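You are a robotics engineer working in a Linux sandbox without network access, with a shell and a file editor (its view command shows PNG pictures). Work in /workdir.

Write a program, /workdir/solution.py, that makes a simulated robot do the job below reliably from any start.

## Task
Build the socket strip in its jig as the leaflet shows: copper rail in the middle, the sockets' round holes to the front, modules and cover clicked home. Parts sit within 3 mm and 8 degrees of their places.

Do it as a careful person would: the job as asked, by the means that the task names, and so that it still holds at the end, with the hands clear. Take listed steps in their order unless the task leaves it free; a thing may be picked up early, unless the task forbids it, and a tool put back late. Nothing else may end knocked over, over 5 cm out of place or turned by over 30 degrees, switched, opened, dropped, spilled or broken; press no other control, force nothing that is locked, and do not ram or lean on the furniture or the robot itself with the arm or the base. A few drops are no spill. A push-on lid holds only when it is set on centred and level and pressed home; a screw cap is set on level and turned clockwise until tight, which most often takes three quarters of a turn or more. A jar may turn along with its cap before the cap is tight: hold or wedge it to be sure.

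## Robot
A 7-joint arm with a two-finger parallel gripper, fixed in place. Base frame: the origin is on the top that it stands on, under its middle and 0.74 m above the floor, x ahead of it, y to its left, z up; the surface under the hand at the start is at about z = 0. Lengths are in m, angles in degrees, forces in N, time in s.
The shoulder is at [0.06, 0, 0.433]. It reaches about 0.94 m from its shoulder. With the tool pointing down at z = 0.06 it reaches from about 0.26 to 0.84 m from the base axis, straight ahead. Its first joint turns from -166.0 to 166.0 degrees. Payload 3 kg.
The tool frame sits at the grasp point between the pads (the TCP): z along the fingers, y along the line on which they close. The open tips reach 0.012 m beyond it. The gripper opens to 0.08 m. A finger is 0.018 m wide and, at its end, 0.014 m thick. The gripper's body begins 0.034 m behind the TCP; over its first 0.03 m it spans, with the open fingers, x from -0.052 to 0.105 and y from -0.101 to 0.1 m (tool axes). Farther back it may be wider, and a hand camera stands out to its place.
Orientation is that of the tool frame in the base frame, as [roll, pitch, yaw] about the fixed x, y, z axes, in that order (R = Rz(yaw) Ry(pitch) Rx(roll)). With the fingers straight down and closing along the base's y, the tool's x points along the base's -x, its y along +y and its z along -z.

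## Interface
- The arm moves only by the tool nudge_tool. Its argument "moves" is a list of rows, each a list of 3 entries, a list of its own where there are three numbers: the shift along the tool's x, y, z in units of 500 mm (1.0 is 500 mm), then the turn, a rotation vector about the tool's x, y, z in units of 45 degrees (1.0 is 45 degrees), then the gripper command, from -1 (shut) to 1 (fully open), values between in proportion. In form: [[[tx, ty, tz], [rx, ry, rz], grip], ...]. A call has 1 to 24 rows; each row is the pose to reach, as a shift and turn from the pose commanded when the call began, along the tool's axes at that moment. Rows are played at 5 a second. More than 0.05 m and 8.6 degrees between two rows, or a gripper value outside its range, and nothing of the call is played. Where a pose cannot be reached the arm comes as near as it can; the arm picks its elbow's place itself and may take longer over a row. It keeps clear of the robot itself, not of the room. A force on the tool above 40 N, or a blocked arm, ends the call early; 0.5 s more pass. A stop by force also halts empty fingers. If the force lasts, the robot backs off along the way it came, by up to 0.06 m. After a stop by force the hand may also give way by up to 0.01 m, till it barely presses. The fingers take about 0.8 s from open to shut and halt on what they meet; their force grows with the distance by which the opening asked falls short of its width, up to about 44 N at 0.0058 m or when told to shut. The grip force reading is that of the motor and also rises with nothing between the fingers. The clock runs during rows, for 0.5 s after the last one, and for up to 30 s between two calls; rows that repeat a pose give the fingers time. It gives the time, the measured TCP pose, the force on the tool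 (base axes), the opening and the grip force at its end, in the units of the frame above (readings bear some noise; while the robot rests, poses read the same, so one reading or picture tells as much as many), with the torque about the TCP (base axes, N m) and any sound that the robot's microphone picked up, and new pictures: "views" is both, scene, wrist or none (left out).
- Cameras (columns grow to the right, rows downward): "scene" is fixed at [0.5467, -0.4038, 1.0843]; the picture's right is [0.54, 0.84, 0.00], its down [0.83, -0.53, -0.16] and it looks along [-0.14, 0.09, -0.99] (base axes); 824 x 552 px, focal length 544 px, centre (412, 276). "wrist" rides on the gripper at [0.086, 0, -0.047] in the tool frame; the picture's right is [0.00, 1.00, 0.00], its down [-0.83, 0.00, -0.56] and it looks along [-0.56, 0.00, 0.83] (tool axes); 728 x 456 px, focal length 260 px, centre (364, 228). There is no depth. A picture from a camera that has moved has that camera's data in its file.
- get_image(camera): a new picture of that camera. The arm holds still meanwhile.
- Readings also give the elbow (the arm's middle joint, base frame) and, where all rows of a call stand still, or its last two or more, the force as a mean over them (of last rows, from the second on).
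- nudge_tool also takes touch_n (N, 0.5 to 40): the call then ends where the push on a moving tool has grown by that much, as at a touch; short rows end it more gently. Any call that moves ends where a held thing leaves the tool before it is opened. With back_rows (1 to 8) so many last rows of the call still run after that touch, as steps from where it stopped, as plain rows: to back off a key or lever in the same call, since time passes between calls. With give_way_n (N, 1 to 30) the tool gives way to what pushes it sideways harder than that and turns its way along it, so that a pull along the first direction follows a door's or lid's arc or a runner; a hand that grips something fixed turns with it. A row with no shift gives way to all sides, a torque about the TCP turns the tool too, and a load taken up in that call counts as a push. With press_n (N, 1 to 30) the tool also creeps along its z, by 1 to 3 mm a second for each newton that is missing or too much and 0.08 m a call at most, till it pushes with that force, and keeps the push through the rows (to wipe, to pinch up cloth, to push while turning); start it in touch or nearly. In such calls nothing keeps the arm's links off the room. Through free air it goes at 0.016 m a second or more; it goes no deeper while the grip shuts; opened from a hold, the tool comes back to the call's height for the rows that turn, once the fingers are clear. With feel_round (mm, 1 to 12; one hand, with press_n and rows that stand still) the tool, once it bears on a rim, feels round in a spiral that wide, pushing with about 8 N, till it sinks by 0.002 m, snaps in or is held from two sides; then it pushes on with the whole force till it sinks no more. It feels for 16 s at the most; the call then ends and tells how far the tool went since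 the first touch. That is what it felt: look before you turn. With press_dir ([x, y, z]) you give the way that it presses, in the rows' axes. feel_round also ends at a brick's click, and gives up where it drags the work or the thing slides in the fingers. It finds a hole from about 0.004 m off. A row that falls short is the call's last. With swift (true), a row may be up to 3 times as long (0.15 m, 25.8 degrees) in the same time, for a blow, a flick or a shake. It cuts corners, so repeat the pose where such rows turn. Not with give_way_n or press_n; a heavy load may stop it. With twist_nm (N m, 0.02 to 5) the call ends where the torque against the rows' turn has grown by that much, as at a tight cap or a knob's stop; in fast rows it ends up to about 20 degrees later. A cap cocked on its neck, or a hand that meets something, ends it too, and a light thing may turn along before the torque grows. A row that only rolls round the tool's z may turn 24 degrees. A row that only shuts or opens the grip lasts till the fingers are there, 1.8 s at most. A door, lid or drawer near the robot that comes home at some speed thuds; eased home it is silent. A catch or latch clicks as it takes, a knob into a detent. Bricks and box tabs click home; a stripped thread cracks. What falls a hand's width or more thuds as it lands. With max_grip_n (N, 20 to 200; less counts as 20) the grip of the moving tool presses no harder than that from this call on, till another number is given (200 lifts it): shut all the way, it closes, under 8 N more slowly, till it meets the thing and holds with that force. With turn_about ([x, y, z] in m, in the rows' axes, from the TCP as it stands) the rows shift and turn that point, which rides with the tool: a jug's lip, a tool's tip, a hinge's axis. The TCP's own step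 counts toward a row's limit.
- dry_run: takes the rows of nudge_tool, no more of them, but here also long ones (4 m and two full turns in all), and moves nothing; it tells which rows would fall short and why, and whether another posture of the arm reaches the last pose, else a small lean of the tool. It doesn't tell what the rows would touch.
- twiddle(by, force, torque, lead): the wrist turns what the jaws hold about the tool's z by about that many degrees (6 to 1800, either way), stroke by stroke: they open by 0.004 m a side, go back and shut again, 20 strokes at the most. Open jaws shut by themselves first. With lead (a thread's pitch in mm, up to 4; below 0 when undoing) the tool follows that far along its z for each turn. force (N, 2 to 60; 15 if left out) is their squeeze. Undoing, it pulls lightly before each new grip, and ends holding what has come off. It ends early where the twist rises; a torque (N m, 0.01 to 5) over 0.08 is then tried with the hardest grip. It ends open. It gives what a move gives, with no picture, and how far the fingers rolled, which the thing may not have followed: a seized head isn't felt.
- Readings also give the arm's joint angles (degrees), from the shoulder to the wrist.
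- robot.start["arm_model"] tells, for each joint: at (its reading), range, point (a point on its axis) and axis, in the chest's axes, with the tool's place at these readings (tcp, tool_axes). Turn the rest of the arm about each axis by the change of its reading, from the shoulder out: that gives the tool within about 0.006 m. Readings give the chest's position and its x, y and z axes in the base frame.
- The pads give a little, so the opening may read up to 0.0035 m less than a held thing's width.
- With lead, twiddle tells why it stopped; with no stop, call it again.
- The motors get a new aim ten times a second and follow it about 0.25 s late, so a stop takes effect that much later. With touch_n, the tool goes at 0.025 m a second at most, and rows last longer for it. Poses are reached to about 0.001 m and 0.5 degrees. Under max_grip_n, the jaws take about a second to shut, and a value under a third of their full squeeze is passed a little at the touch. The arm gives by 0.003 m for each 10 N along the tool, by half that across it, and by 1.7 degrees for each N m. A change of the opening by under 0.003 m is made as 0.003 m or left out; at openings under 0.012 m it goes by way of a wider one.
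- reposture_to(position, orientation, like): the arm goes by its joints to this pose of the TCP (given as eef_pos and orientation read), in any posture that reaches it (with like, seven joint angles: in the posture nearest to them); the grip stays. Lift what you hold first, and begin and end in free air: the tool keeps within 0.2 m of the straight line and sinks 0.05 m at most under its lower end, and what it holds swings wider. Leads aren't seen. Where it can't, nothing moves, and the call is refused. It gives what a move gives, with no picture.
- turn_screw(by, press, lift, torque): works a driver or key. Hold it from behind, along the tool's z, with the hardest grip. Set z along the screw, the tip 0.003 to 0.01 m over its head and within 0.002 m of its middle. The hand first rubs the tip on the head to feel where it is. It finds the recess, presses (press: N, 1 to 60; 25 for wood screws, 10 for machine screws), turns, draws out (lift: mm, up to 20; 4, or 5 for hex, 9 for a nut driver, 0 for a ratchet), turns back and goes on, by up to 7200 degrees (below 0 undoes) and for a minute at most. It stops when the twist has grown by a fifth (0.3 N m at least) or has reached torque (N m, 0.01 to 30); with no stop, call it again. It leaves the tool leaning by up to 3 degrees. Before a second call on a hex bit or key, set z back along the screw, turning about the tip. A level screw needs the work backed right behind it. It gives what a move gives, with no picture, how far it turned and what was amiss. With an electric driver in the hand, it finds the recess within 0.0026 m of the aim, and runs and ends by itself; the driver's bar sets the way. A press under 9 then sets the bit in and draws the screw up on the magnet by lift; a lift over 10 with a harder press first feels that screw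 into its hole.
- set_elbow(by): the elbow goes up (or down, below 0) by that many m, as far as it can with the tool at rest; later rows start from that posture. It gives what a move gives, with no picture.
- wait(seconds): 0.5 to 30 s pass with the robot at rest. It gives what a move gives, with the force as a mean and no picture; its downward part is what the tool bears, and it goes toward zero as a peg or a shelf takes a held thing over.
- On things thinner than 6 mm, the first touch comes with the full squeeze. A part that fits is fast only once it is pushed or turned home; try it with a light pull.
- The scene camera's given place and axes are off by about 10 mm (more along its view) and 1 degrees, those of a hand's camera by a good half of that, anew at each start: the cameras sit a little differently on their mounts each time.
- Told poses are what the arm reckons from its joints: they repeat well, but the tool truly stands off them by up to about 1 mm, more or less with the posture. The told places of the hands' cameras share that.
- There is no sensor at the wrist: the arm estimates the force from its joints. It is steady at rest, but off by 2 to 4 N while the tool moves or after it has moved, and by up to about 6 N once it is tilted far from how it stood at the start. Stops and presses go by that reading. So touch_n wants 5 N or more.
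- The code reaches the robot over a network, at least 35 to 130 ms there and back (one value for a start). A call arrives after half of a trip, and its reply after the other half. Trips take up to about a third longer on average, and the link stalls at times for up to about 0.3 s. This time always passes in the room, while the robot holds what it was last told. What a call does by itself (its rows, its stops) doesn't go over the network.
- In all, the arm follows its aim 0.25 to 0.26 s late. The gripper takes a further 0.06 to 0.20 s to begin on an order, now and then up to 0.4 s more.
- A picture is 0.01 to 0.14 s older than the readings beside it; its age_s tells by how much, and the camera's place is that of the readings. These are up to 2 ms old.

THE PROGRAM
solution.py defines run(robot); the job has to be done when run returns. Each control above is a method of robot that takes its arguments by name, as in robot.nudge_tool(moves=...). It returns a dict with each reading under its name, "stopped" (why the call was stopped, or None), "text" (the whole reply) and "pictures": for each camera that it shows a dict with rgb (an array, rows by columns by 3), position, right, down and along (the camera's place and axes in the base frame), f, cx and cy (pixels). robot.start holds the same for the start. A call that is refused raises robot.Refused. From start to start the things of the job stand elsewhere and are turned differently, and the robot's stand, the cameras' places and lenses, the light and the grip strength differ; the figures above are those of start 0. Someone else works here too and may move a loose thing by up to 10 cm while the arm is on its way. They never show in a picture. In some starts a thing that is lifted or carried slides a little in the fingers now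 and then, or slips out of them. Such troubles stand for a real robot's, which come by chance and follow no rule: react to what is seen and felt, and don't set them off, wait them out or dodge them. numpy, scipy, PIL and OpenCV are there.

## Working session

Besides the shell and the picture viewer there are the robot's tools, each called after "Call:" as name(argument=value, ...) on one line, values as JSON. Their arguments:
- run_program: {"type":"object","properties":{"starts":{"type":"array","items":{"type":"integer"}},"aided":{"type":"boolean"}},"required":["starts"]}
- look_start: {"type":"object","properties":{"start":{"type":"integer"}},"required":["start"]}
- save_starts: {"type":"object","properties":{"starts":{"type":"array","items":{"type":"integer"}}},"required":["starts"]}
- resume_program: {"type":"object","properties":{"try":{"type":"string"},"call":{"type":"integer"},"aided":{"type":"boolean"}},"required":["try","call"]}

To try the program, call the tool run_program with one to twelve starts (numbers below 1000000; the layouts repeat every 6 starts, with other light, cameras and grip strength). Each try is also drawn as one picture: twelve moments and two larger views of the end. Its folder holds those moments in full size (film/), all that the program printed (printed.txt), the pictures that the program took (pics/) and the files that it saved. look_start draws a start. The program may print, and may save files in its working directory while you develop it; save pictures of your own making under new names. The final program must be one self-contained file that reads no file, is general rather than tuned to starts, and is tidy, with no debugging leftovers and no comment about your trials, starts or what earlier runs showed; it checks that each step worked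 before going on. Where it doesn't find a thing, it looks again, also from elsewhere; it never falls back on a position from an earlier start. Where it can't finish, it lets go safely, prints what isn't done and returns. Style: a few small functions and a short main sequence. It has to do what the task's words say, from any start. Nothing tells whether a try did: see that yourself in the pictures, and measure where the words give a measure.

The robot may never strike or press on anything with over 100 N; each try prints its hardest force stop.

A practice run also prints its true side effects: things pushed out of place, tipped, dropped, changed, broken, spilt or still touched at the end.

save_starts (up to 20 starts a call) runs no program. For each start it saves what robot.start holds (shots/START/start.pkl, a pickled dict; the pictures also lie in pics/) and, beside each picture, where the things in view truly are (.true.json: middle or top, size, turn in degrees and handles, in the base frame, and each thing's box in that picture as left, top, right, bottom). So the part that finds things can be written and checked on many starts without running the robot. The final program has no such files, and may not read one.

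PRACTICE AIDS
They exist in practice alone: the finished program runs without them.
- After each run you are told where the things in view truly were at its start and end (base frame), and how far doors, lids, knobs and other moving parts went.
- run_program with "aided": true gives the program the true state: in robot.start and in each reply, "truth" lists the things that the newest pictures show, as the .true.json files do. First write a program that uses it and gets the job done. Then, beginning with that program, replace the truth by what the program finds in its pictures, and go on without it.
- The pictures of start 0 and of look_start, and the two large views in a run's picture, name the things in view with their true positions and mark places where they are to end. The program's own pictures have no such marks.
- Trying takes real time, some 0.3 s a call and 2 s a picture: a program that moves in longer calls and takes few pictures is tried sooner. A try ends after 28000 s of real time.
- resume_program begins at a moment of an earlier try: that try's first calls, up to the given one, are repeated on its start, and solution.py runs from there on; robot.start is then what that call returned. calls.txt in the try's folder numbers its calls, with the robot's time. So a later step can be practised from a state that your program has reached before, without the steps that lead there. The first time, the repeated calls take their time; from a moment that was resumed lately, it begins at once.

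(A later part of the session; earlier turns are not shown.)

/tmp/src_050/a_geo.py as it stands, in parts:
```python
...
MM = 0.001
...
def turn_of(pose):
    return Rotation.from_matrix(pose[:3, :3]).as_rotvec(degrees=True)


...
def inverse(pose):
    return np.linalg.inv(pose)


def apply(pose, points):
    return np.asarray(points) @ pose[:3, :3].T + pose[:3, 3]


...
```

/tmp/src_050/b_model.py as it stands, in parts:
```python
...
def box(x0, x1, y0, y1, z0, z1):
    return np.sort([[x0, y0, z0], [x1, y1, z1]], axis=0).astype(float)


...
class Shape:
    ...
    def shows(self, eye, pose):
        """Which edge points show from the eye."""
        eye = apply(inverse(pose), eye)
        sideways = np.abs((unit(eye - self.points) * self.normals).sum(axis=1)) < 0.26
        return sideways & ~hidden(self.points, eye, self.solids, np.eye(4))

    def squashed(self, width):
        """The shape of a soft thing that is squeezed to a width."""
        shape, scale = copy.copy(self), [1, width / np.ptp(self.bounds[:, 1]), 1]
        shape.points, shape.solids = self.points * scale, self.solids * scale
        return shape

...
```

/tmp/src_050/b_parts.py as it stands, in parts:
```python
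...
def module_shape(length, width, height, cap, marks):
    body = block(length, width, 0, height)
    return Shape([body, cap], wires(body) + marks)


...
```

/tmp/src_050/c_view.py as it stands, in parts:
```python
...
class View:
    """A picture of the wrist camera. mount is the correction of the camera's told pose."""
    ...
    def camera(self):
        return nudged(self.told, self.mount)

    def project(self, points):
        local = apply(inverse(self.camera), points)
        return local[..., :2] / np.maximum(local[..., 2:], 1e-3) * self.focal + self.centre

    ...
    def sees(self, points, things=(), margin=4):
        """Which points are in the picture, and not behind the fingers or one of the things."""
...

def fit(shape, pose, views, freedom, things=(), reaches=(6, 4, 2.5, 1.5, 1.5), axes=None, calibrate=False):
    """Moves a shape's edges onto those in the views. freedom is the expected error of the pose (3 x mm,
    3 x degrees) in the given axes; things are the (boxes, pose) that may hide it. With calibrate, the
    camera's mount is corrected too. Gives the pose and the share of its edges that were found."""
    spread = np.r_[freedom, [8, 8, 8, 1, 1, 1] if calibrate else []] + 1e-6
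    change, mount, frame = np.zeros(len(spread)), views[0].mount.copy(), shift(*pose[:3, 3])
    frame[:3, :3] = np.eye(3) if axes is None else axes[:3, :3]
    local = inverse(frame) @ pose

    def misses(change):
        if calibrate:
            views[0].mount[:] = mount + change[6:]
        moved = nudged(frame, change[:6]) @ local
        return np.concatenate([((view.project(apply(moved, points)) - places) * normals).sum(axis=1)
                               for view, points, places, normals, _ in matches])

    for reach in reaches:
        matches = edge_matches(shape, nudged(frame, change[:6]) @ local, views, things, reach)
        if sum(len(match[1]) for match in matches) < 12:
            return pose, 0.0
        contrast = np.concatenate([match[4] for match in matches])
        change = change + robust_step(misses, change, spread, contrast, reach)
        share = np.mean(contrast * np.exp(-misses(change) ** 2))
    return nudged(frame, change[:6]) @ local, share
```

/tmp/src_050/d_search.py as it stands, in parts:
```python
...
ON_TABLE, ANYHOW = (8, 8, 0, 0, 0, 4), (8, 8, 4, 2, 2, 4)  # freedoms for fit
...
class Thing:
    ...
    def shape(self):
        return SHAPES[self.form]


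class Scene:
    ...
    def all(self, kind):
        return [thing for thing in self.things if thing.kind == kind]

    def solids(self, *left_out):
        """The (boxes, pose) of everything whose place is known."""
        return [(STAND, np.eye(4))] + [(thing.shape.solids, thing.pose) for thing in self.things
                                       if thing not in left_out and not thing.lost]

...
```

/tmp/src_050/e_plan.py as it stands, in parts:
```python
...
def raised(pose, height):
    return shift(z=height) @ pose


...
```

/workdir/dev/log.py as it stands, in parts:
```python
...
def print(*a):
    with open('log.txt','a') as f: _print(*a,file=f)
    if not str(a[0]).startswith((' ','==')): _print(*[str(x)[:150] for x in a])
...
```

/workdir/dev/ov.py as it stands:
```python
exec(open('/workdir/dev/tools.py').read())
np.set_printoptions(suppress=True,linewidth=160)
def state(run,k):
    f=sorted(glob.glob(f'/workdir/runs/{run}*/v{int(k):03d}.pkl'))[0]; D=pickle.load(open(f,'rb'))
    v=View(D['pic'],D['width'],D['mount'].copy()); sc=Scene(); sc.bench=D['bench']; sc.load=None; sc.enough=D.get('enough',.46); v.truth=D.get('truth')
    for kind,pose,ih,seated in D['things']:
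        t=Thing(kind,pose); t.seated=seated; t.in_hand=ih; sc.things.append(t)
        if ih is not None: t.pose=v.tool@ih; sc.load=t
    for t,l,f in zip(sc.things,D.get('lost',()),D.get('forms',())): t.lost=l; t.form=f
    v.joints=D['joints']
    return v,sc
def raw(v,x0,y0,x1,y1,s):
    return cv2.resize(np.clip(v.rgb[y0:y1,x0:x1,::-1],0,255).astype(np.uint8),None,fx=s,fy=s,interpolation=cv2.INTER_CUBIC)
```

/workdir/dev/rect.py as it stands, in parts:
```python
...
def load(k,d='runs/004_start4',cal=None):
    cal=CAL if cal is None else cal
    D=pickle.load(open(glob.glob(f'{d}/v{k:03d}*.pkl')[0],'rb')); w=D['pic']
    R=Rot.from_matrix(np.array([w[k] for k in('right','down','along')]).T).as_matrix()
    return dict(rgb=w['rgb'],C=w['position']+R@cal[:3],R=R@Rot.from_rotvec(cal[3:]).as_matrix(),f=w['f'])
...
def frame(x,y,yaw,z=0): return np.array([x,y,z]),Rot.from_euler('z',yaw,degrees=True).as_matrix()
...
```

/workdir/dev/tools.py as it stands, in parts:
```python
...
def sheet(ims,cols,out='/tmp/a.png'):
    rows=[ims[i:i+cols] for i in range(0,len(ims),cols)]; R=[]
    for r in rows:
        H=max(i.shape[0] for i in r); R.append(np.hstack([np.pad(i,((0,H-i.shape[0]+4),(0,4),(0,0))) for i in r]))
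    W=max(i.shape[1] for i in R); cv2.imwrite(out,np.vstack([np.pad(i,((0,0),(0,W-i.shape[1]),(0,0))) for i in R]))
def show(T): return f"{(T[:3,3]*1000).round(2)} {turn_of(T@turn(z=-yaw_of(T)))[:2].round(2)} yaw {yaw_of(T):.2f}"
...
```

```bash
cd /workdir; cat dev/tools.py | head -40; n=$(grep -n '^== boot' runs/050_start98/log.txt | cut -d: -f1); sed -n "$n,\$p" runs/050_start98/log.txt | grep -E 'look|load|base|didn|sits|find' | cut -c1-140 | head -50
```

```text
import pickle,glob,sys,os
for f in sorted(glob.glob('/workdir/src/[a-e]_*.py')): exec(open(f).read())
MOUNT4=np.array([3.27,3.91,2.43,-0.227,0.038,-0.062])
def loadv(d,k,mount):
    D=pickle.load(open(glob.glob(f'/workdir/runs/{d}/v{k:03d}*.pkl')[0],'rb')); v=View(D['pic'],D['width'],mount); v.name=f'{d}/{k}'; v.truth=D.get('truth'); return v
def overlay(v,items,things=(),scale=3,crop=True,pad=15,reach=1.5,size=None):
    P=[]
    for shape,T in items:
        pts=apply(T,shape.points); s=v.sees(pts,things)&shape.shows(v.camera[:3,3],T)
        if s.any():
            pl,n,w=v.edges(pts[s],(shape.tangents@T[:3,:3].T)[s],shape.bright[s],reach); P.append((v.project(pts[s]),pl,w))
    if not P: return np.zeros((50,50,3),np.uint8)
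    px,pl,w=[np.concatenate(a) for a in zip(*P)]
    lo=np.maximum(px.min(0)-pad,0).astype(int) if crop else np.array([0,0]); hi=np.minimum(px.max(0)+pad,[728,456]).astype(int) if crop else np.array([728,456])
    if size: scale=min(size[0]/(hi-lo)[0],size[1]/(hi-lo)[1])
    im=cv2.resize(np.clip(v.rgb[lo[1]:hi[1],lo[0]:hi[0],::-1],0,255).astype(np.uint8),None,fx=scale,fy=scale,interpolation=cv2.INTER_CUBIC)
    for p,q,ww in zip(px,pl,w):
        good=ww*np.exp(-((p-q)**2).sum())>0.4
        cv2.circle(im,tuple(np.round(((p-lo+0.5)*scale-0.5)*8).astype(int)),9,(0,255,0) if good else (255,0,255),-1,cv2.LINE_AA,3)
    return im
def sheet(ims,cols,out='/tmp/a.png'):
    rows=[ims[i:i+cols] for i in range(0,len(ims),cols)]; R=[]
    for r in rows:
        H=max(i.shape[0] for i in r); R.append(np.hstack([np.pad(i,((0,H-i.shape[0]+4),(0,4),(0,0))) for i in r]))
    W=max(i.shape[1] for i in R); cv2.imwrite(out,np.vstack([np.pad(i,((0,0),(0,W-i.shape[1]),(0,0))) for i in R]))
def show(T): return f"{(T[:3,3]*1000).round(2)} {turn_of(T@turn(z=-yaw_of(T)))[:2].round(2)} yaw {yaw_of(T):.2f}"
def learn(make,P0,groups,fixed=(),iters=6,sig=1.0,viewsig=0.25,reaches=(3,2,1.5,1.5,1.5,1.5),zsig=0.3):
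    """groups: list of [pose, views, things]; optimises model parameters, poses, small per-view shifts"""
    names=[k for k in P0 if k not in fixed]; P=dict(P0)
    def raw(P):
        s,e,*_=make(type('p',(),P)); return s,np.array([np.r_[a,b,c] for a,b,c in e],float)
    vs=[(gi,v) for gi,g in enumerate(groups) for v in g[1]]; off=np.zeros((len(vs),3))
    for reach in reaches:
        s,E=raw(P); sol=np.array(s)*MM
        cnt=np.clip(np.linalg.norm(E[:,3:6]-E[:,:3],axis=1)/2,1,40).astype(int)
        ei=np.repeat(np.arange(len(E)),cnt); fr=np.concatenate([(np.arange(c)+.5)/c for c in cnt])[:,None]
        pts=lambda E:(E[ei,:3]*(1-fr)+E[ei,3:6]*fr)*MM
        p0=pts(E); tg=unit(E[ei,3:6]-E[ei,:3]); dP=[(pts(raw({**P,k:P[k]+.01})[1])-p0)/.01 for k in names]
        n=len(names)+6*len(groups)+3*len(vs); A=[];b=[];W=[];EI=[]
        for vi,(gi,v) in enumerate(vs):
  look v64 bias [-0.8  0.3  0.4]
  find boot [(0.72, 0.72)] (765.5,-120.7,0.0) yaw -6.2 tilt 0.0 [-1.4 -0.2  0.   0.   0.  -0.1] 1s
  look v65 bias [-0.9  1.1  0.5]
  load [ 0.2  0.2  0.2  0.  -0.  -0. ] 0.32 [(0.37, [-0.2, 0.3, 0.8, 0.0, -4.5, -0.1])]
  base [-0.3 -0.1  0.  -0.   0.   0. ] 0.67
boot: it didn't go in
  look v66 bias [-0.7  0.8  0.5]
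  load [-0.1  0.   0.1  0.1 -0.   0. ] 0.33 [(0.37, [-0.8, 0.1, 0.8, 0.0, -4.1, 0.0])]
  base [-0.2  0.1  0.  -0.   0.  -0. ] 0.66
boot: it didn't go in
  look v67 bias [-0.7  0.7  1.1]
  load [-2.6  0.2 -4.1  0.  -0.3 -0.3] 0.3 [(0.43, [-2.6, 0.2, -4.1, 0.0, -0.3, -0.3])]
  base [ 0.7 -0.3  0.  -0.   0.   0.1] 0.71
boot: it didn't go in
  look v68 bias [-0.8  0.6  0.8]
  load [-0.   0.   0.   0.   0.  -0.1] 0.43 [(0.43, [-0.3, 0.0, 0.1, 0.0, 0.3, -0.2])]
  base [-0.  -0.1  0.  -0.   0.  -0. ] 0.71
boot: it didn't go in
  look v69 bias [-0.8  0.5  0.5]
  find boot [(0.7, 0.7)] (768.8,-121.2,0.0) yaw -5.9 tilt 0.0 [ 3.3 -0.2  0.   0.  -0.   0.3] 1s
  look v70 bias [-0.7  0.8  0.1]
  load [-0.5  0.2 -0.1  0.  -0.   0. ] 0.4 [(0.42, [1.1, 0.2, -0.7, 0.0, -1.7, 0.1])]
  base [ 0.1 -0.2  0.  -0.   0.   0. ] 0.69
boot: it didn't go in
  look v71 bias [-1.   1.5 -0.4]
  load [-0.   0.   0.   0.1 -0.   0. ] 0.38 [(0.42, [0.9, 0.1, 1.6, 0.1, -3.2, -0.1])]
  base [-1.   0.6 -0.  -0.  -0.  -0.1] 0.67
  look v72 bias [-0.9  0.4  0.2]
  base [ 0.2 -0.9  0.   0.   0.   0. ] 0.45
  sits boot [-0.6 -0.1  0.3 -0.  -0.4 -0. ] 0.45
  look v73 bias [-0.9  0.7  0.3]
  find cover [(0.85, 0.85)] (608.5,-354.3,-0.0) yaw -0.4 tilt 0.0 [-0.5  0.3 -0.  -0.   0.  -0. ] 1s
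  look v74 bias [-0.9  0.7  0.7]
  load [-0.3  0.  -0.5  0.   0.2 -0.4] 0.57 [(0.57, [-0.3, -0.0, -0.5, 0.0, 0.2, -0.4])]
  base [ 0. -0.  0.  0.  0. -0.] 0.0
  look v75 bias [-0.5  0.5  0. ]
  base [ 0. -0.  0.  0.  0. -0.] 0.0
  sits cover [-0.2  0.7  0.4 -0.1  0.2  0. ] 0.81
```

```bash
cd /workdir; cat > /tmp/t4.py <<'E'
exec(open('/workdir/dev/ov.py').read())
ims=[]
for run,k in (('050_start107',54),('050_start107',59),('050_start98',65),('050_start98',71)):
    v,sc=state(run,k); part=sc.load; shape=part.shape.squashed(v.opening); held=part.pose
    T=[t for t in v.truth if 'boot' in t['name']]; print(run,k,[(t['centre'],t['yaw'],t['tilt'],t['foot_top_z'],t.get('size')) for t in T],show(held),(apply(held,[-.0130,0,.0138])*1000).round(1))
    c=v.project(held[:3,3]+[-.008,0,.014]).astype(int); x0,y0=c[0]-60,c[1]-65
    im=raw(v,x0,y0,x0+120,y0+125,4); ims.append(im); im=im.copy()
    pts=apply(held,shape.points); s=v.sees(pts)&shape.shows(v.camera[:3,3],held)
    for p in v.project(pts[s]): cv2.circle(im,tuple(np.round(((p-[x0,y0]+.5)*4-.5)*8).astype(int)),9,(0,255,0),-1,cv2.LINE_AA,3)
    ims.append(im)
sheet(ims,4)
E
python /tmp/t4.py
```

```text
050_start107 54 [([0.233, -0.25, 0.072], 0.0, 1, [0.058, 0.086], [0.044, 0.022, 0.028])] [ 245.77 -250.79   57.7 ] [-0.11 -0.13] yaw 0.03 [ 232.7 -250.8   71.5]
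050_start107 59 [([0.234, -0.25, 0.071], 0.0, 0, [0.057, 0.085], [0.044, 0.022, 0.028])] [ 246.25 -251.27   57.56] [-0.17 -0.04] yaw -0.31 [ 233.2 -251.2   71.4]
050_start98 65 [([0.233, -0.249, 0.07], -1.0, 1, [0.055, 0.084], [0.044, 0.022, 0.028])] [ 245.69 -248.15   57.8 ] [ 0.06 -0.07] yaw -0.28 [ 232.7 -248.1   71.6]
050_start98 71 [([0.235, -0.249, 0.07], 0.0, 1, [0.056, 0.085], [0.044, 0.022, 0.028])] [ 245.66 -248.56   56.94] [ 0.39 -0.26] yaw -0.06 [ 232.6 -248.6   70.7]
```

View /tmp/a.png

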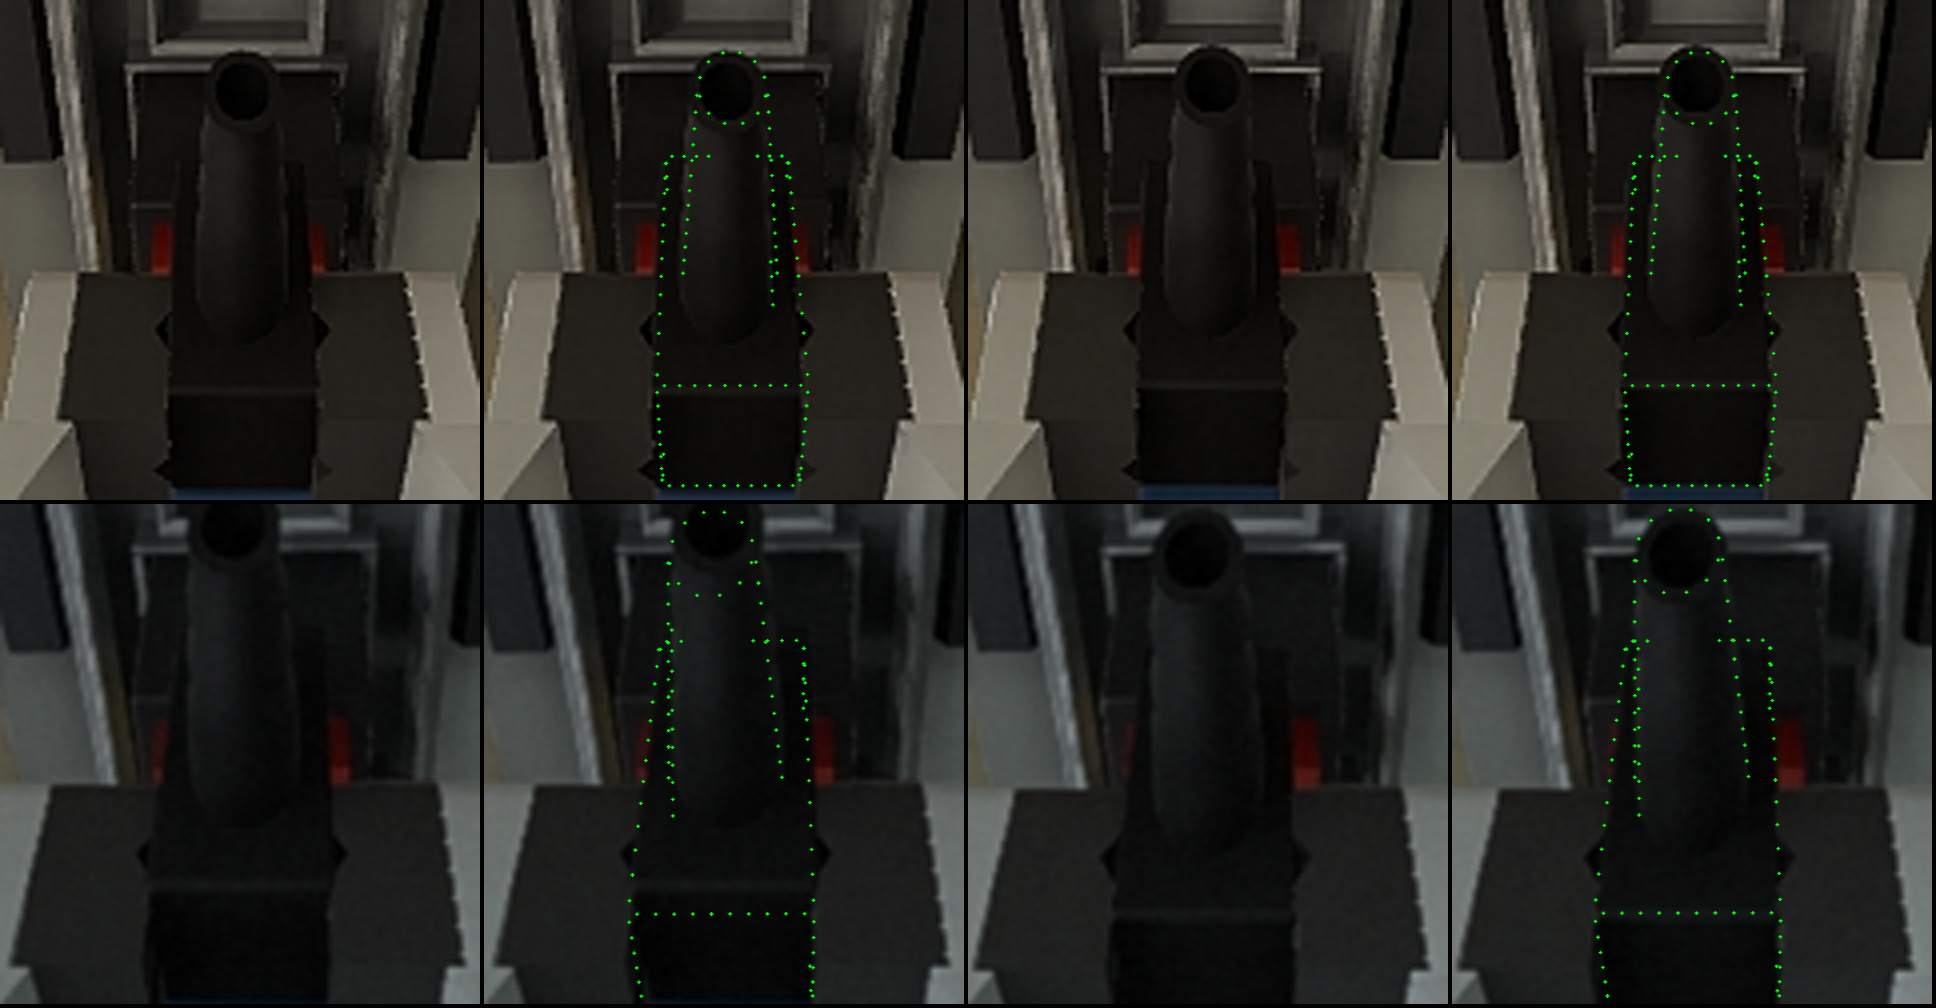

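```bash
cd /workdir; cat > /tmp/t5.py <<'E'
exec(open('/workdir/dev/ov.py').read())
import re
V=[]
for d in sorted(glob.glob('/workdir/runs/04[0-7]*')+glob.glob('/workdir/runs/050*')+glob.glob('/workdir/runs/039*')):
    try: t=open(d+'/log.txt').read()
    except: continue
    if '== boot' not in t: continue
    t=t.split('== boot')[1].split('== cover')[0]
    for seg in t.split('  find boot')[1:]:
        m=re.search(r'look v(\d+) .*\n  load (.*)\n((?:.*\n)*?)(boot: it didn|  sits|! sits|boot: the fing)',seg)
        if not m: continue
        v,sc=state(os.path.basename(d),int(m.group(1)))
        if sc.load is None: continue
        T=[x for x in v.truth if 'boot' in x['name']]
        V.append(dict(name=os.path.basename(d)[4:]+'/'+m.group(1),pic=pickle.load(open(f'{d}/v{int(m.group(1)):03d}.pkl','rb'))['pic'],w=v.opening,mount=v.mount,held=sc.load.pose,ok=m.group(4)=='  sits',T=T[0] if T else None,log=m.group(2)))
pickle.dump(V,open('/tmp/boots.pkl','wb'))
for x in V:
    T=x['T']; print(x['name'],x['ok'],T and ((np.array(T['centre'])-apply(x['held'],[-.013,0,.0138]))@x['held'][:3,:3]*1000).round(1),T and T['tilt'])
E
python /tmp/t5.py
```

```text
start37/60 True [ 1.5  0.5 -1.7] 0
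start44/54 True [0.8 0.3 0.9] 0
start45/52 True [0.7 1.2 1.9] 1
start47/55 True [ 1.1 -0.   0. ] 1
start48/59 True [-0.1  0.5  0.3] 0
start50/54 True [-1.5  0.6 -0.4] 2
start52/54 True [ 0.  -0.4 -1.3] 0
start53/54 True [ 1.3  1.1 -0.9] 1
start54/54 True [0.4 0.9 0.8] 1
start46/55 True [-0.8 -1.7 -0.5] 1
start49/80 False [ 1.7 -0.8 -2.3] 1
start49/84 False [ 2.2 -1.4 -2. ] 1
start49/88 False [ 0.7 -0.5 -0.3] 1
start51/56 False [0.9 0.3 1. ] 0
start51/61 False [ 2.  -0.1 -0.1] 0
start55/59 True [-0.   0.9  0.1] 2
start56/54 True [0.3 0.6 0.4] 1
start58/59 False [-1.2  0.1 -3. ] 3
start58/62 False [ 0.4  0.3 -1. ] 3
start60/61 True [ 0.2 -0.8 -0.3] 2
start61/54 True [0.3 0.  0.6] 1
start62/55 True [-0.7  1.9  1.3] 1
start63/59 True [-0.9  0.7 -0.8] 0
start57/59 True [-0.7 -0.9  1. ] 0
start65/54 False [ 0.3 -1.1 -2.1] 1
start66/53 True [-0.5 -1.1 -0.1] 1
start67/54 True [ 0.3 -0.8  1. ] 1
start68/54 True [-0.3  1.1 -3.2] 3
start69/60 True [ 1.4 -0.1 -0.5] 1
start70/55 False [ 1.   0.6 -0.5] 0
start70/60 False [ 1.3  0.1 -0.9] 1
start72/54 True [ 1.4 -0.1 -0.2] 1
start73/54 True [-0.4 -0.  -4. ] 4
start74/62 True [ 0.1 -1.6 -0.3] 1
start75/52 True [ 1.1 -0.2  0.8] 1
start76/55 True [0.9 0.6 0.2] 1
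start77/55 True [-0.6 -0.6 -1.9] 1
start78/55 True [ 1.2 -0.9  0.4] 0
start79/54 True [-1.3  0.5  1.3] 1
start80/58 True [-0.8 -0.4  0.7] 0
start81/52 True [-1.1 -1.1  1. ] 1
start82/54 True [ 1.  -0.3  0. ] 1
start83/54 True [ 0.2 -0.  -1.1] 0
start84/61 True [0.7 0.8 1.2] 1
start85/58 True [ 1.  -0.7 -2.2] 1
start86/54 True [-0.7  1.1  0.7] 1
start87/54 True [1.6 0.9 0.7] 0
start88/54 True [ 1.1 -0.7 -0.3] 0
start90/53 True [-0.4  0.9  0.6] 1
start101/55 True [0.1 0.9 0.2] 0
start107/54 False [0.3 0.8 0.5] 1
start107/59 False [ 0.8  1.2 -0.3] 0
start91/54 True [ 0.  -1.4 -0.5] 0
start92/60 True [ 0.   1.6 -0.8] 1
start93/60 True [-1.1 -1.  -0.3] 0
start94/54 True [1.3 1.3 0.3] 1
start95/54 True [ 3.1 -1.1 -0.2] 0
start96/54 True [-0.4  0.2  0.2] 0
start97/54 True [-1.5 -0.7  0.2] 0
start98/65 False [ 0.3 -0.9 -1.6] 1
start98/70 False [ 1.   0.  -0.6] 0
start99/55 True [1.  0.4 0.3] 2
```

```bash
cd /workdir; cat > /tmp/t6.py <<'E'
exec(open('/workdir/dev/ov.py').read())
V=pickle.load(open('/tmp/boots.pkl','rb'))
for x in V:
    x['v']=View(x['pic'],x['w'],x['mount']); x['d']=(np.array(x['T']['centre'])-apply(x['held'],[-.013,0,.0138]))@x['held'][:3,:3]*1000
def boot(P,w):
    normals = [np.array([0, np.cos(a), np.sin(a)]) for a in np.linspace(0, 2 * np.pi, 13)]
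    mouth = [(P['mx'], 0, P['mz']) + P['r'] * n for n in normals]
    hole = [(P['mx'], 0, P['mz']) + P['h'] * n for n in normals]
    tail = [((-9, 0, P['tz']) + P['R'] * n, end, 0, *n) for n, end in zip(normals[1:], mouth[1:])]
    rim = [(a, b, 0) for a, b in zip(mouth, mouth[1:])]+[(a,b,0) for a,b in zip(hole,hole[1:]) if P['h']>0]
    s=module_shape(P['L'], 21.3, P['H'], box(-34, -9, -3.5, 3.5, 13, 20), tail + rim)
    return s.squashed(w+P['dw']*MM)
P0=dict(mx=-35,mz=16.5,r=4.6,h=0,tz=16.5,R=7.3,L=17.5,H=27.6,dw=0)
good=[x for x in V if x['d'][2]>-1.1 and x['T']['tilt']<2 and abs(x['d'][0])<1.6][::2]
def score(P): return np.mean([fit(boot(P,x['w']),x['held'],[x['v']],(1,.5,.5,.3,.3,.5),reaches=(5,3,1.5,1.5),axes=x['v'].tool)[1] for x in good])
if __name__=='__main__':
    P=dict(P0); best=score(P); print(len(good),best)
    for h in (2.6,3,3.4): print('hole',h,score({**P,'h':h}))
    for step in (.6,.3,.15):
        for k in P:
            if k=='h': continue
            for sgn in (1,-1):
                while (s:=score({**P,k:P[k]+sgn*step}))>best+.001: best=s; P[k]+=sgn*step
        print(step,round(best,3),{k:round(v,2) for k,v in P.items()})
    for h in (2.6,2.8,3,3.2,3.4,3.6): print('hole',h,score({**P,'h':h}))
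E
time python /tmp/t6.py
```

```text
21 0.44841745349800305
hole 2.6 0.42313609070305574
hole 3 0.43172788080010654
hole 3.4 0.4467938876295161
0.6 0.492 {'mx': -36.2, 'mz': 16.5, 'r': 5.2, 'h': 0, 'tz': 16.5, 'R': 7.3, 'L': 16.9, 'H': 27.6, 'dw': 0}
0.3 0.498 {'mx': -36.2, 'mz': 16.5, 'r': 4.9, 'h': 0, 'tz': 16.5, 'R': 7.6, 'L': 16.9, 'H': 27.6, 'dw': 0}
0.15 0.501 {'mx': -36.35, 'mz': 16.5, 'r': 4.75, 'h': 0, 'tz': 16.5, 'R': 7.6, 'L': 16.9, 'H': 27.6, 'dw': 0}
hole 2.6 0.4639626154753036
hole 2.8 0.4628795609204294
hole 3 0.46476207608661196
hole 3.2 0.4684477135813577
hole 3.4 0.4748846510165611
hole 3.6 0.48021948541436743
real	0m18.401s
user	0m18.211s
sys	0m0.338s
```

```bash
cd /workdir; for d in runs/039* runs/04[0127]* runs/050*; do grep -hE "^[a-z]+: " $d/log.txt | sort | uniq -c | awk -v d=${d#runs/} '{printf "%s %s\n", d, $0}'; done | grep -v 'fingers are empty' | awk '{$1=$1};1'
```

```text
039_start47 1 cover: the hand met something
039_start47 1 socket: it didn't go in
040_start46 1 socket: the hand met something
040_start49 7 boot: it didn't go in
040_start49 3 shell: it didn't go in
040_start49 9 socket: it didn't go in
040_start51 5 boot: it didn't go in
040_start55 1 socket: it didn't go in
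040_start58 3 boot: it didn't go in
040_start60 1 charger: it didn't go in
040_start62 1 socket: it didn't go in
041_start65 1 boot: it didn't go in
042_start70 5 boot: it didn't go in
042_start74 2 socket: it didn't go in
042_start78 1 cover: it didn't go in
042_start78 2 socket: it didn't go in
047_start84 1 brass: it didn't go in
047_start85 1 socket: it didn't go in
047_start89 30 socket: the arm didn't get there
050_start107 5 boot: it didn't go in
050_start98 5 boot: it didn't go in
050_start99 1 cover: it didn't go in
050_start99 1 socket: it didn't go in
050_start99 4 socket: the arm didn't get there
```

```bash
cd /workdir; cat > /tmp/t7.py <<'E'
exec(open('/tmp/t6.py').read().split("if __name__")[0])
src=open('/workdir/src/c_view.py').read(); i=src.index('def fit(')
exec(src[i:].replace('def fit(','def fit2(').replace("    frame[:3, :3] = np.eye(3) if axes is None else axes[:3, :3]\n","    frame = frame if axes is None else axes\n"))
def dd(A,B): D=inverse(A)@B; return np.r_[D[[0,2],3]*1000,turn_of(D)[1]].round(1)
def meas(x,shape,F,fr,drops=range(-2,13,2)):
    v,held=x['v'],x['held']
    pose,share=F(shape,held,[v],(1,.5,.5,.3,.3,.5),reaches=(5,3,1.5,1.5),axes=v.tool)
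    sl=[F(shape,raised(held,-d*MM),[v],fr,axes=v.tool,reaches=(r,6,4,2.5,1.5,1.5)) for d in drops for r in (6,14)]
    p,s=max(sl,key=lambda r:r[1]); return (p,s,1) if s>max(share+.08,.33) else (pose,share,0)
P1={**P0,'mx':-36.2,'r':4.8,'R':7.5,'L':17}; P2={**P0,'mz':15.8,'r':4.8,'R':7.5}
E=[]
for x in V:
    rs=[meas(x,boot(P0,x['w']),fit,(4,.5,2,.3,4,.5)),meas(x,boot(P1,x['w']),fit2,(1,.5,2,.3,4,.5)),meas(x,boot(P2,x['w']),fit2,(1,.5,2,.3,4,.5)),meas(x,boot(P2,x['w']),fit2,(1,.5,2,.3,2,.5),range(0,13,2))]
    e=[(np.array(x['T']['centre'])-apply(r[0],[-.013,0,.0138]))@x['held'][:3,:3]*1000 for r in rs]; E.append(e)
    if not x['ok'] or x['d'][2]<-1.2 or any(r[2] for r in rs[1:]): print(x['name'],int(x['ok']),x['d'][::2].round(1),x['T']['tilt'],*[f"{dd(x['held'],r[0])}{r[1]:.2f}{'*' if r[2] else ' '}" for r in rs])
E=np.array(E); print(E.mean(0).round(2)); print(E.std(0).round(2))
E
time python /tmp/t7.py
```

```text
start37/60 1 [ 1.5 -1.7] 0 [ 0.2 -1.7 -2.1]0.54* [ 0.2 -1.8 -0.1]0.56* [ 0.9 -2.1 -1.9]0.55* [ 0.7 -2.  -1.7]0.54*
start45/52 1 [0.7 1.9] 1 [ 0.9  1.5 -2. ]0.52* [0.3 1.7 0.4]0.51* [ 1.3  1.3 -1.8]0.51* [ 1.1  1.4 -1.6]0.51*
start48/59 1 [-0.1  0.3] 0 [ 0.9  0.7 -2.3]0.51* [0.3 0.  0. ]0.44  [ 1.3  0.5 -2. ]0.52* [ 1.1  0.5 -1.7]0.52*
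start52/54 1 [ 0.  -1.3] 0 [ 0.5 -1.5 -1. ]0.38* [ 0.1 -1.5  1.5]0.39* [-0.3 -0.2 -0. ]0.33  [-0.3 -0.2 -0. ]0.33 
start49/80 0 [ 1.7 -2.3] 1 [-2.8 -1.2  1.3]0.42* [-1.  -0.5  0. ]0.39  [-1.4 -1.9  1.2]0.43* [-1.1 -2.   1. ]0.42*
start49/84 0 [ 2.2 -2. ] 1 [-2.5 -1.9  1.7]0.35* [-1.2 -0.6  0. ]0.32  [-1.4 -2.5  1.5]0.36* [-1.  -2.6  1.2]0.36*
start49/88 0 [ 0.7 -0.3] 1 [-0.6 -0.2 -0. ]0.28  [-0.5 -0.1  0.1]0.32  [-0.6 -0.2  0.1]0.31  [-0.6 -0.2  0.1]0.31 
start51/56 0 [0.9 1. ] 0 [-0.4  3.2 -4.1]0.53* [0.3 0.5 0. ]0.51  [-0.2  0.4 -0.1]0.46  [-0.2  0.4 -0.1]0.46 
start51/61 0 [ 2.  -0.1] 0 [-0.4  0.1 -0.1]0.52  [ 0.3 -0.   0.1]0.54  [-0.1 -0.  -0. ]0.54  [-0.1 -0.  -0. ]0.54 
start58/59 0 [-1.2 -3. ] 3 [-1.4 -1.3 -0.7]0.53* [ 0.8 -2.5 -1.7]0.57* [-0.1 -2.1 -1.2]0.55* [-0.3 -2.1 -0.9]0.55*
start58/62 0 [ 0.4 -1. ] 3 [ 2.5  0.3 -4.2]0.52* [ 1.5  0.3 -0. ]0.47  [ 0.9  0.5 -0.1]0.46  [ 0.9  0.5 -0.1]0.46 
start57/59 1 [-0.7  1. ] 0 [-0.7  1.2 -1.6]0.57* [ 0.2  0.6 -0. ]0.52  [ 0.6  0.6 -1.9]0.57* [ 0.3  0.7 -1.7]0.56*
start65/54 0 [ 0.3 -2.1] 1 [-1.2 -0.6  0. ]0.40  [-0.8 -0.7 -0. ]0.47  [-0.7 -0.8  0.1]0.42  [-0.7 -0.8  0.1]0.42 
start67/54 1 [0.3 1. ] 1 [-0.   1.3 -2.4]0.45* [ 0.   1.2 -0.2]0.48* [ 0.5  2.2 -2.8]0.46* [-0.6  1.4  0.2]0.45*
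start68/54 1 [-0.3 -3.2] 3 [ 1.4 -1.8 -4.3]0.46* [ 1.4 -2.  -2.1]0.47* [ 2.5 -2.3 -4.6]0.48* [-0.1 -1.4 -1.1]0.45*
start69/60 1 [ 1.4 -0.5] 1 [-0.7 -0.4 -0. ]0.43  [-0.4 -0.4  0. ]0.47  [ 1.4 -1.4 -1.5]0.52* [ 1.2 -1.3 -1.2]0.52*
start70/55 0 [ 1.  -0.5] 0 [-1.1  1.6 -2.7]0.52* [-0.4 -0.3  0. ]0.48  [-0.6 -0.2  0.1]0.46  [-0.6 -0.2  0.1]0.46 
start70/60 0 [ 1.3 -0.9] 1 [ 0.2 -0.   0. ]0.44  [ 0.3 -0.1  0. ]0.50  [-0.1  0.   0. ]0.46  [-0.1  0.   0. ]0.46 
start73/54 1 [-0.4 -4. ] 4 [ 0.8 -3.1 -5.1]0.59* [ 0.7 -3.3 -2.3]0.58* [ 2.  -3.8 -5.3]0.58* [ 0.2 -3.3 -1.2]0.54*
start77/55 1 [-0.6 -1.9] 1 [-0.3 -1.4 -1.5]0.51* [ 0.2 -1.6  0.5]0.53* [ 1.2 -2.  -1.9]0.54* [ 0.8 -2.  -1.5]0.53*
start85/58 1 [ 1.  -2.2] 1 [-0.2 -1.9 -1.8]0.48* [ 0.1 -2.2  0.4]0.50* [ 1.1 -2.6 -2.2]0.50* [ 1.  -2.6 -1.8]0.49*
start87/54 1 [1.6 0.7] 0 [ 1.1  0.6 -1.9]0.51* [ 0.7  0.6 -0.1]0.47  [ 1.2  0.4 -1.6]0.51* [ 1.   0.5 -1.4]0.50*
start107/54 0 [0.3 0.5] 1 [-0.4  2.7 -3.1]0.51* [ 0.5  0.4 -0. ]0.48  [ 0.1  0.1 -0. ]0.43  [ 0.1  0.1 -0. ]0.43 
start107/59 0 [ 0.8 -0.3] 0 [-0.2  0.1 -0. ]0.47  [0.1 0.1 0. ]0.54  [0.1 0.  0. ]0.51  [0.1 0.  0. ]0.51 
start91/54 1 [ 0.  -0.5] 0 [-0.6 -0.7 -1.6]0.54* [-0.3 -1.   0.3]0.55* [ 0.5 -1.3 -1.8]0.56* [ 0.3 -1.2 -1.5]0.56*
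start96/54 1 [-0.4  0.2] 0 [ 0.7  1.3 -3.2]0.49* [ 1.1  1.2 -2. ]0.52* [ 0.   0.1 -0. ]0.42  [ 0.   0.1 -0. ]0.42 
start98/65 0 [ 0.3 -1.6] 1 [ 0.2  0.2 -0. ]0.32  [ 0.2  0.3 -0. ]0.32  [ 0.2  0.2 -0. ]0.32  [ 0.2  0.2 -0. ]0.32 
start98/70 0 [ 1.  -0.6] 0 [-0.5 -0.1 -0. ]0.40  [ 0.  -0.1  0. ]0.45  [ 0.  -0.2  0.1]0.43  [ 0.  -0.2  0.1]0.43 
[[ 0.71  0.01 -0.09]
 [ 0.2  -0.02 -0.14]
 [ 0.31 -0.    0.03]
 [ 0.38 -0.   -0.03]]
[[1.18 0.92 0.65]
 [1.11 0.92 0.6 ]
 [1.05 0.92 0.68]
 [0.97 0.91 0.67]]
real	0m42.068s
user	0m41.980s
sys	0m0.242s
```

```bash
cd /workdir; cat > /tmp/t8.py <<'E'
exec(open('/tmp/t7.py').read().split("E=[]")[0])
import re
R=[];S=[]
for d in sorted(glob.glob('/workdir/runs/047*')+glob.glob('/workdir/runs/050*')):
    t=open(d+'/log.txt').read(); run=os.path.basename(d)
    for m in re.finditer(r'look v(\d+) .*\n  find boot',t):
        v,sc=state(run,int(m.group(1))); b=sc.all('boot')[0]; 
        r=[fit(boot(P,.0213),b.pose,[v],ON_TABLE,sc.solids(b)) for P in (P0,P1)]; R.append([r[0][1],r[1][1],*(inverse(r[0][0])@r[1][0])[:2,3]*1000])
print(np.mean(R,0),np.std(R,0))
n=0
for d in sorted(glob.glob('/workdir/runs/042*')+glob.glob('/workdir/runs/047*')+glob.glob('/workdir/runs/050*')):
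    t=open(d+'/log.txt').read(); run=os.path.basename(d)
    for m in re.finditer(r'look v(\d+) .*\n  load (\[.*?\]) ([\d.]+) \[\(([\d.]+), (\[.*?\])',t):
        if float(m.group(4))<float(m.group(3))+.06: continue
        v,sc=state(run,int(m.group(1))); p=sc.load
        if p.kind=='boot': continue
        x=dict(v=v,held=p.pose); rs=[meas(x,p.shape,fit,(4,.5,2,.3,4,.5)),meas(x,p.shape,fit2,(1,.5,2,.3,4,.5)),meas(x,p.shape,fit2,(1.5,.5,2,.3,4,.5))]
        T=min(v.truth,key=lambda t:np.linalg.norm(np.array(t['centre'])-apply(p.pose,p.shape.bounds.mean(0))))
        nxt=re.search(r"didn't go in|  sits|! sits|empty",t[m.end():]).group(0)
        print(run[4:],m.group(1),p.kind,((np.array(T['centre'])-apply(p.pose,p.shape.bounds.mean(0)))@p.pose[:3,:3]*1000)[::2].round(1),T['tilt'],*[f"{dd(p.pose,r[0])}{r[1]:.2f}{'*' if r[2] else ' '}" for r in rs],nxt)
E
time python /tmp/t8.py
```

```text
[ 0.63079535  0.56837807  0.26494913 -0.00342127] [0.14168108 0.12651514 0.36296721 0.04516492]
start67 42 surge [ 0.1 -0.2] 0 [ 0.3  0.1 -0. ]0.49  [ 0.3  0.1 -0. ]0.49  [ 0.3  0.1 -0. ]0.49    sits
start67 50 breaker [-1.5  0.3] 0 [-0.9  0.2  0.2]0.68  [-0.9  0.2  0.2]0.68  [-0.9  0.2  0.2]0.68    sits
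start68 44 surge [-1.4 -4.1] 0 [-0.3 -4.8  2.3]0.70* [-0.6 -4.6  2. ]0.69* [-0.4 -4.7  2.2]0.70*   sits
start68 51 breaker [-0.7  0.3] 1 [-0.2  0.2  0.2]0.67  [-0.3  0.2  0.2]0.67  [-0.3  0.2  0.2]0.67    sits
start69 51 surge [1.1 0.6] 0 [0.3 0.2 0.1]0.63  [0.3 0.2 0.1]0.63  [0.3 0.2 0.1]0.63    sits
start69 54 switch [ 0.3 -4.1] 1 [ 0.3 -3.6 -0.8]0.59* [ 0.2 -3.6 -0.8]0.59* [ 0.2 -3.6 -0.8]0.59*   sits
start72 39 charger [ 1.9 -0.1] 0 [-1.  -0.5  0.8]0.58* [ 0.4  0.  -1.8]0.58* [-1.1 -0.4  0.8]0.57*   sits
start72 42 surge [ 1.7 -1.2] 0 [-0.4 -0.2 -0.1]0.54  [-0.4 -0.2 -0.1]0.53  [-0.4 -0.2 -0.1]0.53    sits
start73 42 surge [-1.1  0.2] 0 [-0.2  0.7 -1.6]0.67* [-0.2  0.8 -1.4]0.66* [-0.2  0.7 -1.5]0.67*   sits
start74 44 socket [-0.8 -4.6] 0 [ 0.2 -4.9  0.2]0.65* [ 0.2 -5.   0.2]0.65* [ 0.2 -5.   0.2]0.65* didn't go in
start74 45 socket [-2.1  1.1] 3 [-1.8  0.4  3.5]0.64* [-1.8  0.4  3.5]0.64* [-1.8  0.4  3.5]0.64* didn't go in
start74 46 socket [-0.9  0. ] 5 [-0.1  0.2  0.5]0.56  [-0.1  0.2  0.5]0.56  [-0.1  0.2  0.5]0.56    sits
start74 52 surge [-0.3  0.1] 0 [0.4 0.4 0. ]0.63  [0.4 0.4 0. ]0.63  [0.4 0.4 0. ]0.63    sits
start74 59 breaker [-1.3  0.9] 0 [-0.1  0.4  0.2]0.74  [-0.1  0.4  0.2]0.74  [-0.1  0.4  0.2]0.74    sits
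start75 43 surge [0.4 0.6] 0 [0.2 0.2 0.1]0.67  [0.2 0.3 0.1]0.67  [0.2 0.3 0.1]0.67    sits
start76 42 charger [ 1.6 -7.2] 3 [-1.1 -7.4  2.5]0.57* [-1.1 -7.4  2.4]0.58* [-1.1 -7.4  2.5]0.58*   sits
start77 13 shell [-1.5 -8.9] 1 [ 0.1 -8.4 -0.1]0.66* [ 0.1 -8.3 -0.1]0.66* [ 0.1 -8.3 -0.1]0.66*   sits
start77 35 socket [-1.5 -5.9] 1 [ 0.5 -6.1 -0.3]0.67* [ 0.4 -6.1 -0.3]0.67* [ 0.4 -6.  -0.3]0.67*   sits
start77 43 charger [-0.6 -3.9] 0 [ 0.8 -3.4 -1.2]0.64* [ 0.7 -3.4 -1.3]0.63* [ 0.8 -3.4 -1.2]0.63*   sits
start77 49 switch [-1.2 -1.9] 0 [ 0.3 -2.  -1.2]0.64* [ 0.3 -1.9 -1.3]0.63* [ 0.3 -1.9 -1.3]0.64*   sits
start78 32 socket [ 0.2 -4.1] 1 [-0.5 -5.4  1.2]0.66* [-0.4 -5.5  1.2]0.66* [-0.5 -5.4  1.2]0.66* didn't go in
start78 41 charger [ 1.4 -0.3] 0 [ 0.1  0.2 -0. ]0.57  [ 0.1  0.2 -0. ]0.57  [ 0.1  0.2 -0. ]0.57    sits
start78 50 breaker [1.8 1.2] 0 [0.3 0.6 1.3]0.81* [0.2 0.6 1.2]0.81* [0.3 0.6 1.3]0.81*   sits
start79 42 surge [-0.5  0.4] 0 [-0.   0.3 -0.1]0.55  [-0.   0.3 -0.1]0.55  [ 0.1  0.2 -1.8]0.63*   sits
start79 50 breaker [-1.9  0.5] 0 [-0.2  0.2  0.1]0.74  [-0.2  0.2  0.2]0.74  [-0.2  0.2  0.2]0.74    sits
start80 34 socket [-0.7 -2.3] 0 [ 0.2 -2.9  0.1]0.58* [ 0.1 -2.8  0.1]0.58* [ 0.2 -2.9  0.1]0.58*   sits
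start80 44 surge [-0.6 -2.2] 0 [ 0.2 -2.5  1.3]0.68* [ 0.1 -2.4  1.1]0.66* [ 0.2 -2.5  1.2]0.67*   sits
start80 55 breaker [-0.8  0.5] 0 [0.5 0.4 0.2]0.69  [0.5 0.4 0.1]0.69  [0.5 0.4 0.1]0.69    sits
start81 43 surge [-1.2 -0. ] 0 [-0.4 -0.1 -0. ]0.62  [-0.4 -0.1 -0. ]0.61  [-0.4 -0.1 -0. ]0.61    sits
start82 38 socket [ 0.  -5.8] 0 [ 0.1 -5.5  0.1]0.64* [ 0.1 -5.5  0.1]0.64* [ 0.1 -5.5  0.1]0.65*   sits
start82 45 surge [ 0.5 -0.5] 0 [ 0.3 -0.1  0. ]0.58  [ 0.3 -0.1  0. ]0.58  [ 0.3 -0.1  0. ]0.58    sits
start82 48 switch [-0.4 -3.8] 0 [ 0.  -3.7 -0.8]0.61* [ 0.1 -3.8 -0.7]0.59* [-0.  -3.7 -0.8]0.60*   sits
start82 51 breaker [-1.1  0.2] 1 [-0.8  0.2  0.1]0.72  [-0.8  0.2  0.2]0.73  [-0.8  0.2  0.2]0.73    sits
start83 45 surge [-0.   0.7] 0 [-0.3  0.7  1.2]0.70* [-0.4  0.8  1.1]0.70* [-0.4  0.8  1.1]0.70*   sits
start84 38 socket [ 1.  -4.8] 1 [ 0.6 -5.3  1.4]0.55* [ 0.5 -5.2  1.5]0.55* [ 0.6 -5.3  1.4]0.55*   sits
start84 46 charger [ 0.4 -2.2] 0 [ 0.4 -2.2 -1.2]0.54* [ 0.5 -2.3 -1.1]0.54* [ 0.4 -2.3 -1.2]0.54*   sits
start84 52 switch [0.1 0.2] 0 [ 0.1  0.4 -0.1]0.47  [ 0.1  0.4 -0.1]0.47  [ 0.1  0.4 -0.1]0.47    sits
start84 55 breaker [0.5 1. ] 0 [-0.   0.4  1.2]0.74* [-0.1  0.4  1.1]0.74* [-0.1  0.4  1.1]0.74*   sits
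start85 42 charger [ 0.3 -2.5] 1 [-1.6 -2.1  0.9]0.60* [-1.4 -2.2  1.1]0.60* [-1.5 -2.1  1. ]0.60*   sits
start85 46 surge [1.6 0.9] 0 [-0.1  0.5 -0.1]0.47  [-0.   0.5 -0.1]0.47  [-0.   0.5 -0.1]0.47    sits
start86 47 switch [0.1 0.7] 0 [ 0.   0.1 -0.1]0.53  [ 0.   0.1 -0.1]0.53  [ 0.   0.1 -0.1]0.53    sits
start87 42 charger [ 1.1 -0.3] 0 [-0.4 -0.  -0. ]0.55  [-0.4 -0.  -0. ]0.56  [-0.4 -0.  -0. ]0.56    sits
start87 45 surge [ 0.8 -0.4] 0 [0.1 0.2 0.1]0.62  [0.1 0.2 0.1]0.62  [0.1 0.2 0.1]0.62    sits
start88 51 breaker [0.5 0.5] 0 [-0.6  0.4  1.2]0.77* [-0.7  0.5  1.2]0.76* [-0.7  0.5  1.2]0.76*   sits
start90 39 charger [-0.5  0.2] 0 [ 0.1  0.  -0.1]0.48  [ 0.1  0.  -0.1]0.48  [ 0.1  0.  -0.1]0.48    sits
start90 48 breaker [-0.7  0.5] 0 [0.  0.4 0.1]0.71  [-0.   0.4  0.1]0.72  [-0.   0.4  0.1]0.72    sits
start100 26 socket [ 0.  -5.1] 0 [ 0.9 -6.   0. ]0.60* [ 0.8 -5.9  0.1]0.60* [ 0.8 -6.   0.1]0.60*   sits
start101 43 charger [-0.6  0.1] 0 [-0.4 -0.  -0.1]0.53  [-0.4 -0.  -0.1]0.52  [-0.4 -0.  -0.1]0.52    sits
start101 46 surge [-0.3  0.4] 0 [0.6 0.2 0. ]0.54  [ 0.6  0.2 -0. ]0.54  [ 0.6  0.2 -0. ]0.54    sits
start107 42 charger [1.8 0. ] 0 [ 0.3 -0.2  0.2]0.58  [ 0.3 -0.2  0.1]0.58  [ 0.3 -0.2  0.1]0.58    sits
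start107 51 breaker [0.2 0.5] 0 [-0.3  0.5  1.5]0.81* [-0.3  0.5  1.5]0.81* [-0.4  0.6  1.4]0.81*   sits
start91 42 surge [1.4 0.1] 0 [ 0.5 -0.3 -1.9]0.64* [ 0.5 -0.2 -1.8]0.64* [ 0.5 -0.2 -1.9]0.64*   sits
start92 50 surge [ 0.1 -1.1] 0 [ 0.1 -0.3  0.1]0.64  [ 0.1 -0.3  0.1]0.64  [ 0.1 -0.3  0.1]0.64    sits
start93 48 charger [-0.3 -7.6] 3 [-0.1 -8.1 -1.5]0.70* [-0.1 -8.1 -1.4]0.69* [-0.1 -8.1 -1.5]0.70*   sits
start93 57 breaker [-0.9 -1.7] 0 [-0.1 -1.3  0.8]0.77* [-0.2 -1.3  0.8]0.77* [-0.2 -1.3  0.8]0.77*   sits
start94 51 breaker [ 0.2 -0.5] 0 [-0.5 -0.2  0.1]0.71  [-0.5 -0.2  0.1]0.71  [-0.5 -0.2  0.1]0.71    sits
start95 48 switch [ 0.6 -2.8] 1 [ 0.  -2.9 -0.4]0.69* [ 0.1 -2.9 -0.4]0.69* [ 0.1 -2.9 -0.4]0.69*   sits
start96 48 breaker [-1.1  1.1] 0 [0.1 0.7 1. ]0.76* [-0.1  0.9  0.9]0.77* [-0.   0.8  1. ]0.76*   sits
start97 38 charger [-0.9 -0.1] 0 [-0.2 -0.3 -0.1]0.58  [-0.2 -0.3 -0.1]0.58  [-0.2 -0.3 -0.1]0.58    sits
start97 42 surge [-0.2  0.5] 1 [ 0.7  0.8 -2.3]0.67* [ 0.7  0.8 -2.2]0.67* [ 0.8  0.9 -2.2]0.67*   sits
start98 55 surge [ 0.5 -4.8] 0 [-0.3 -4.3  1.2]0.65* [-0.3 -4.4  1.2]0.65* [-0.3 -4.4  1.2]0.65*   sits
start98 58 switch [ 0.3 -1.4] 0 [-0.3 -1.6 -1. ]0.58* [-0.2 -1.7 -0.9]0.57* [-0.2 -1.7 -1. ]0.58*   sits
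start99 49 switch [0.2 1. ] 0 [-0.1  0.7 -0. ]0.46  [-0.1  0.7 -0.1]0.46  [-0.1  0.7 -0.1]0.46    sits
real	0m37.860s
user	0m37.682s
sys	0m0.280s
```

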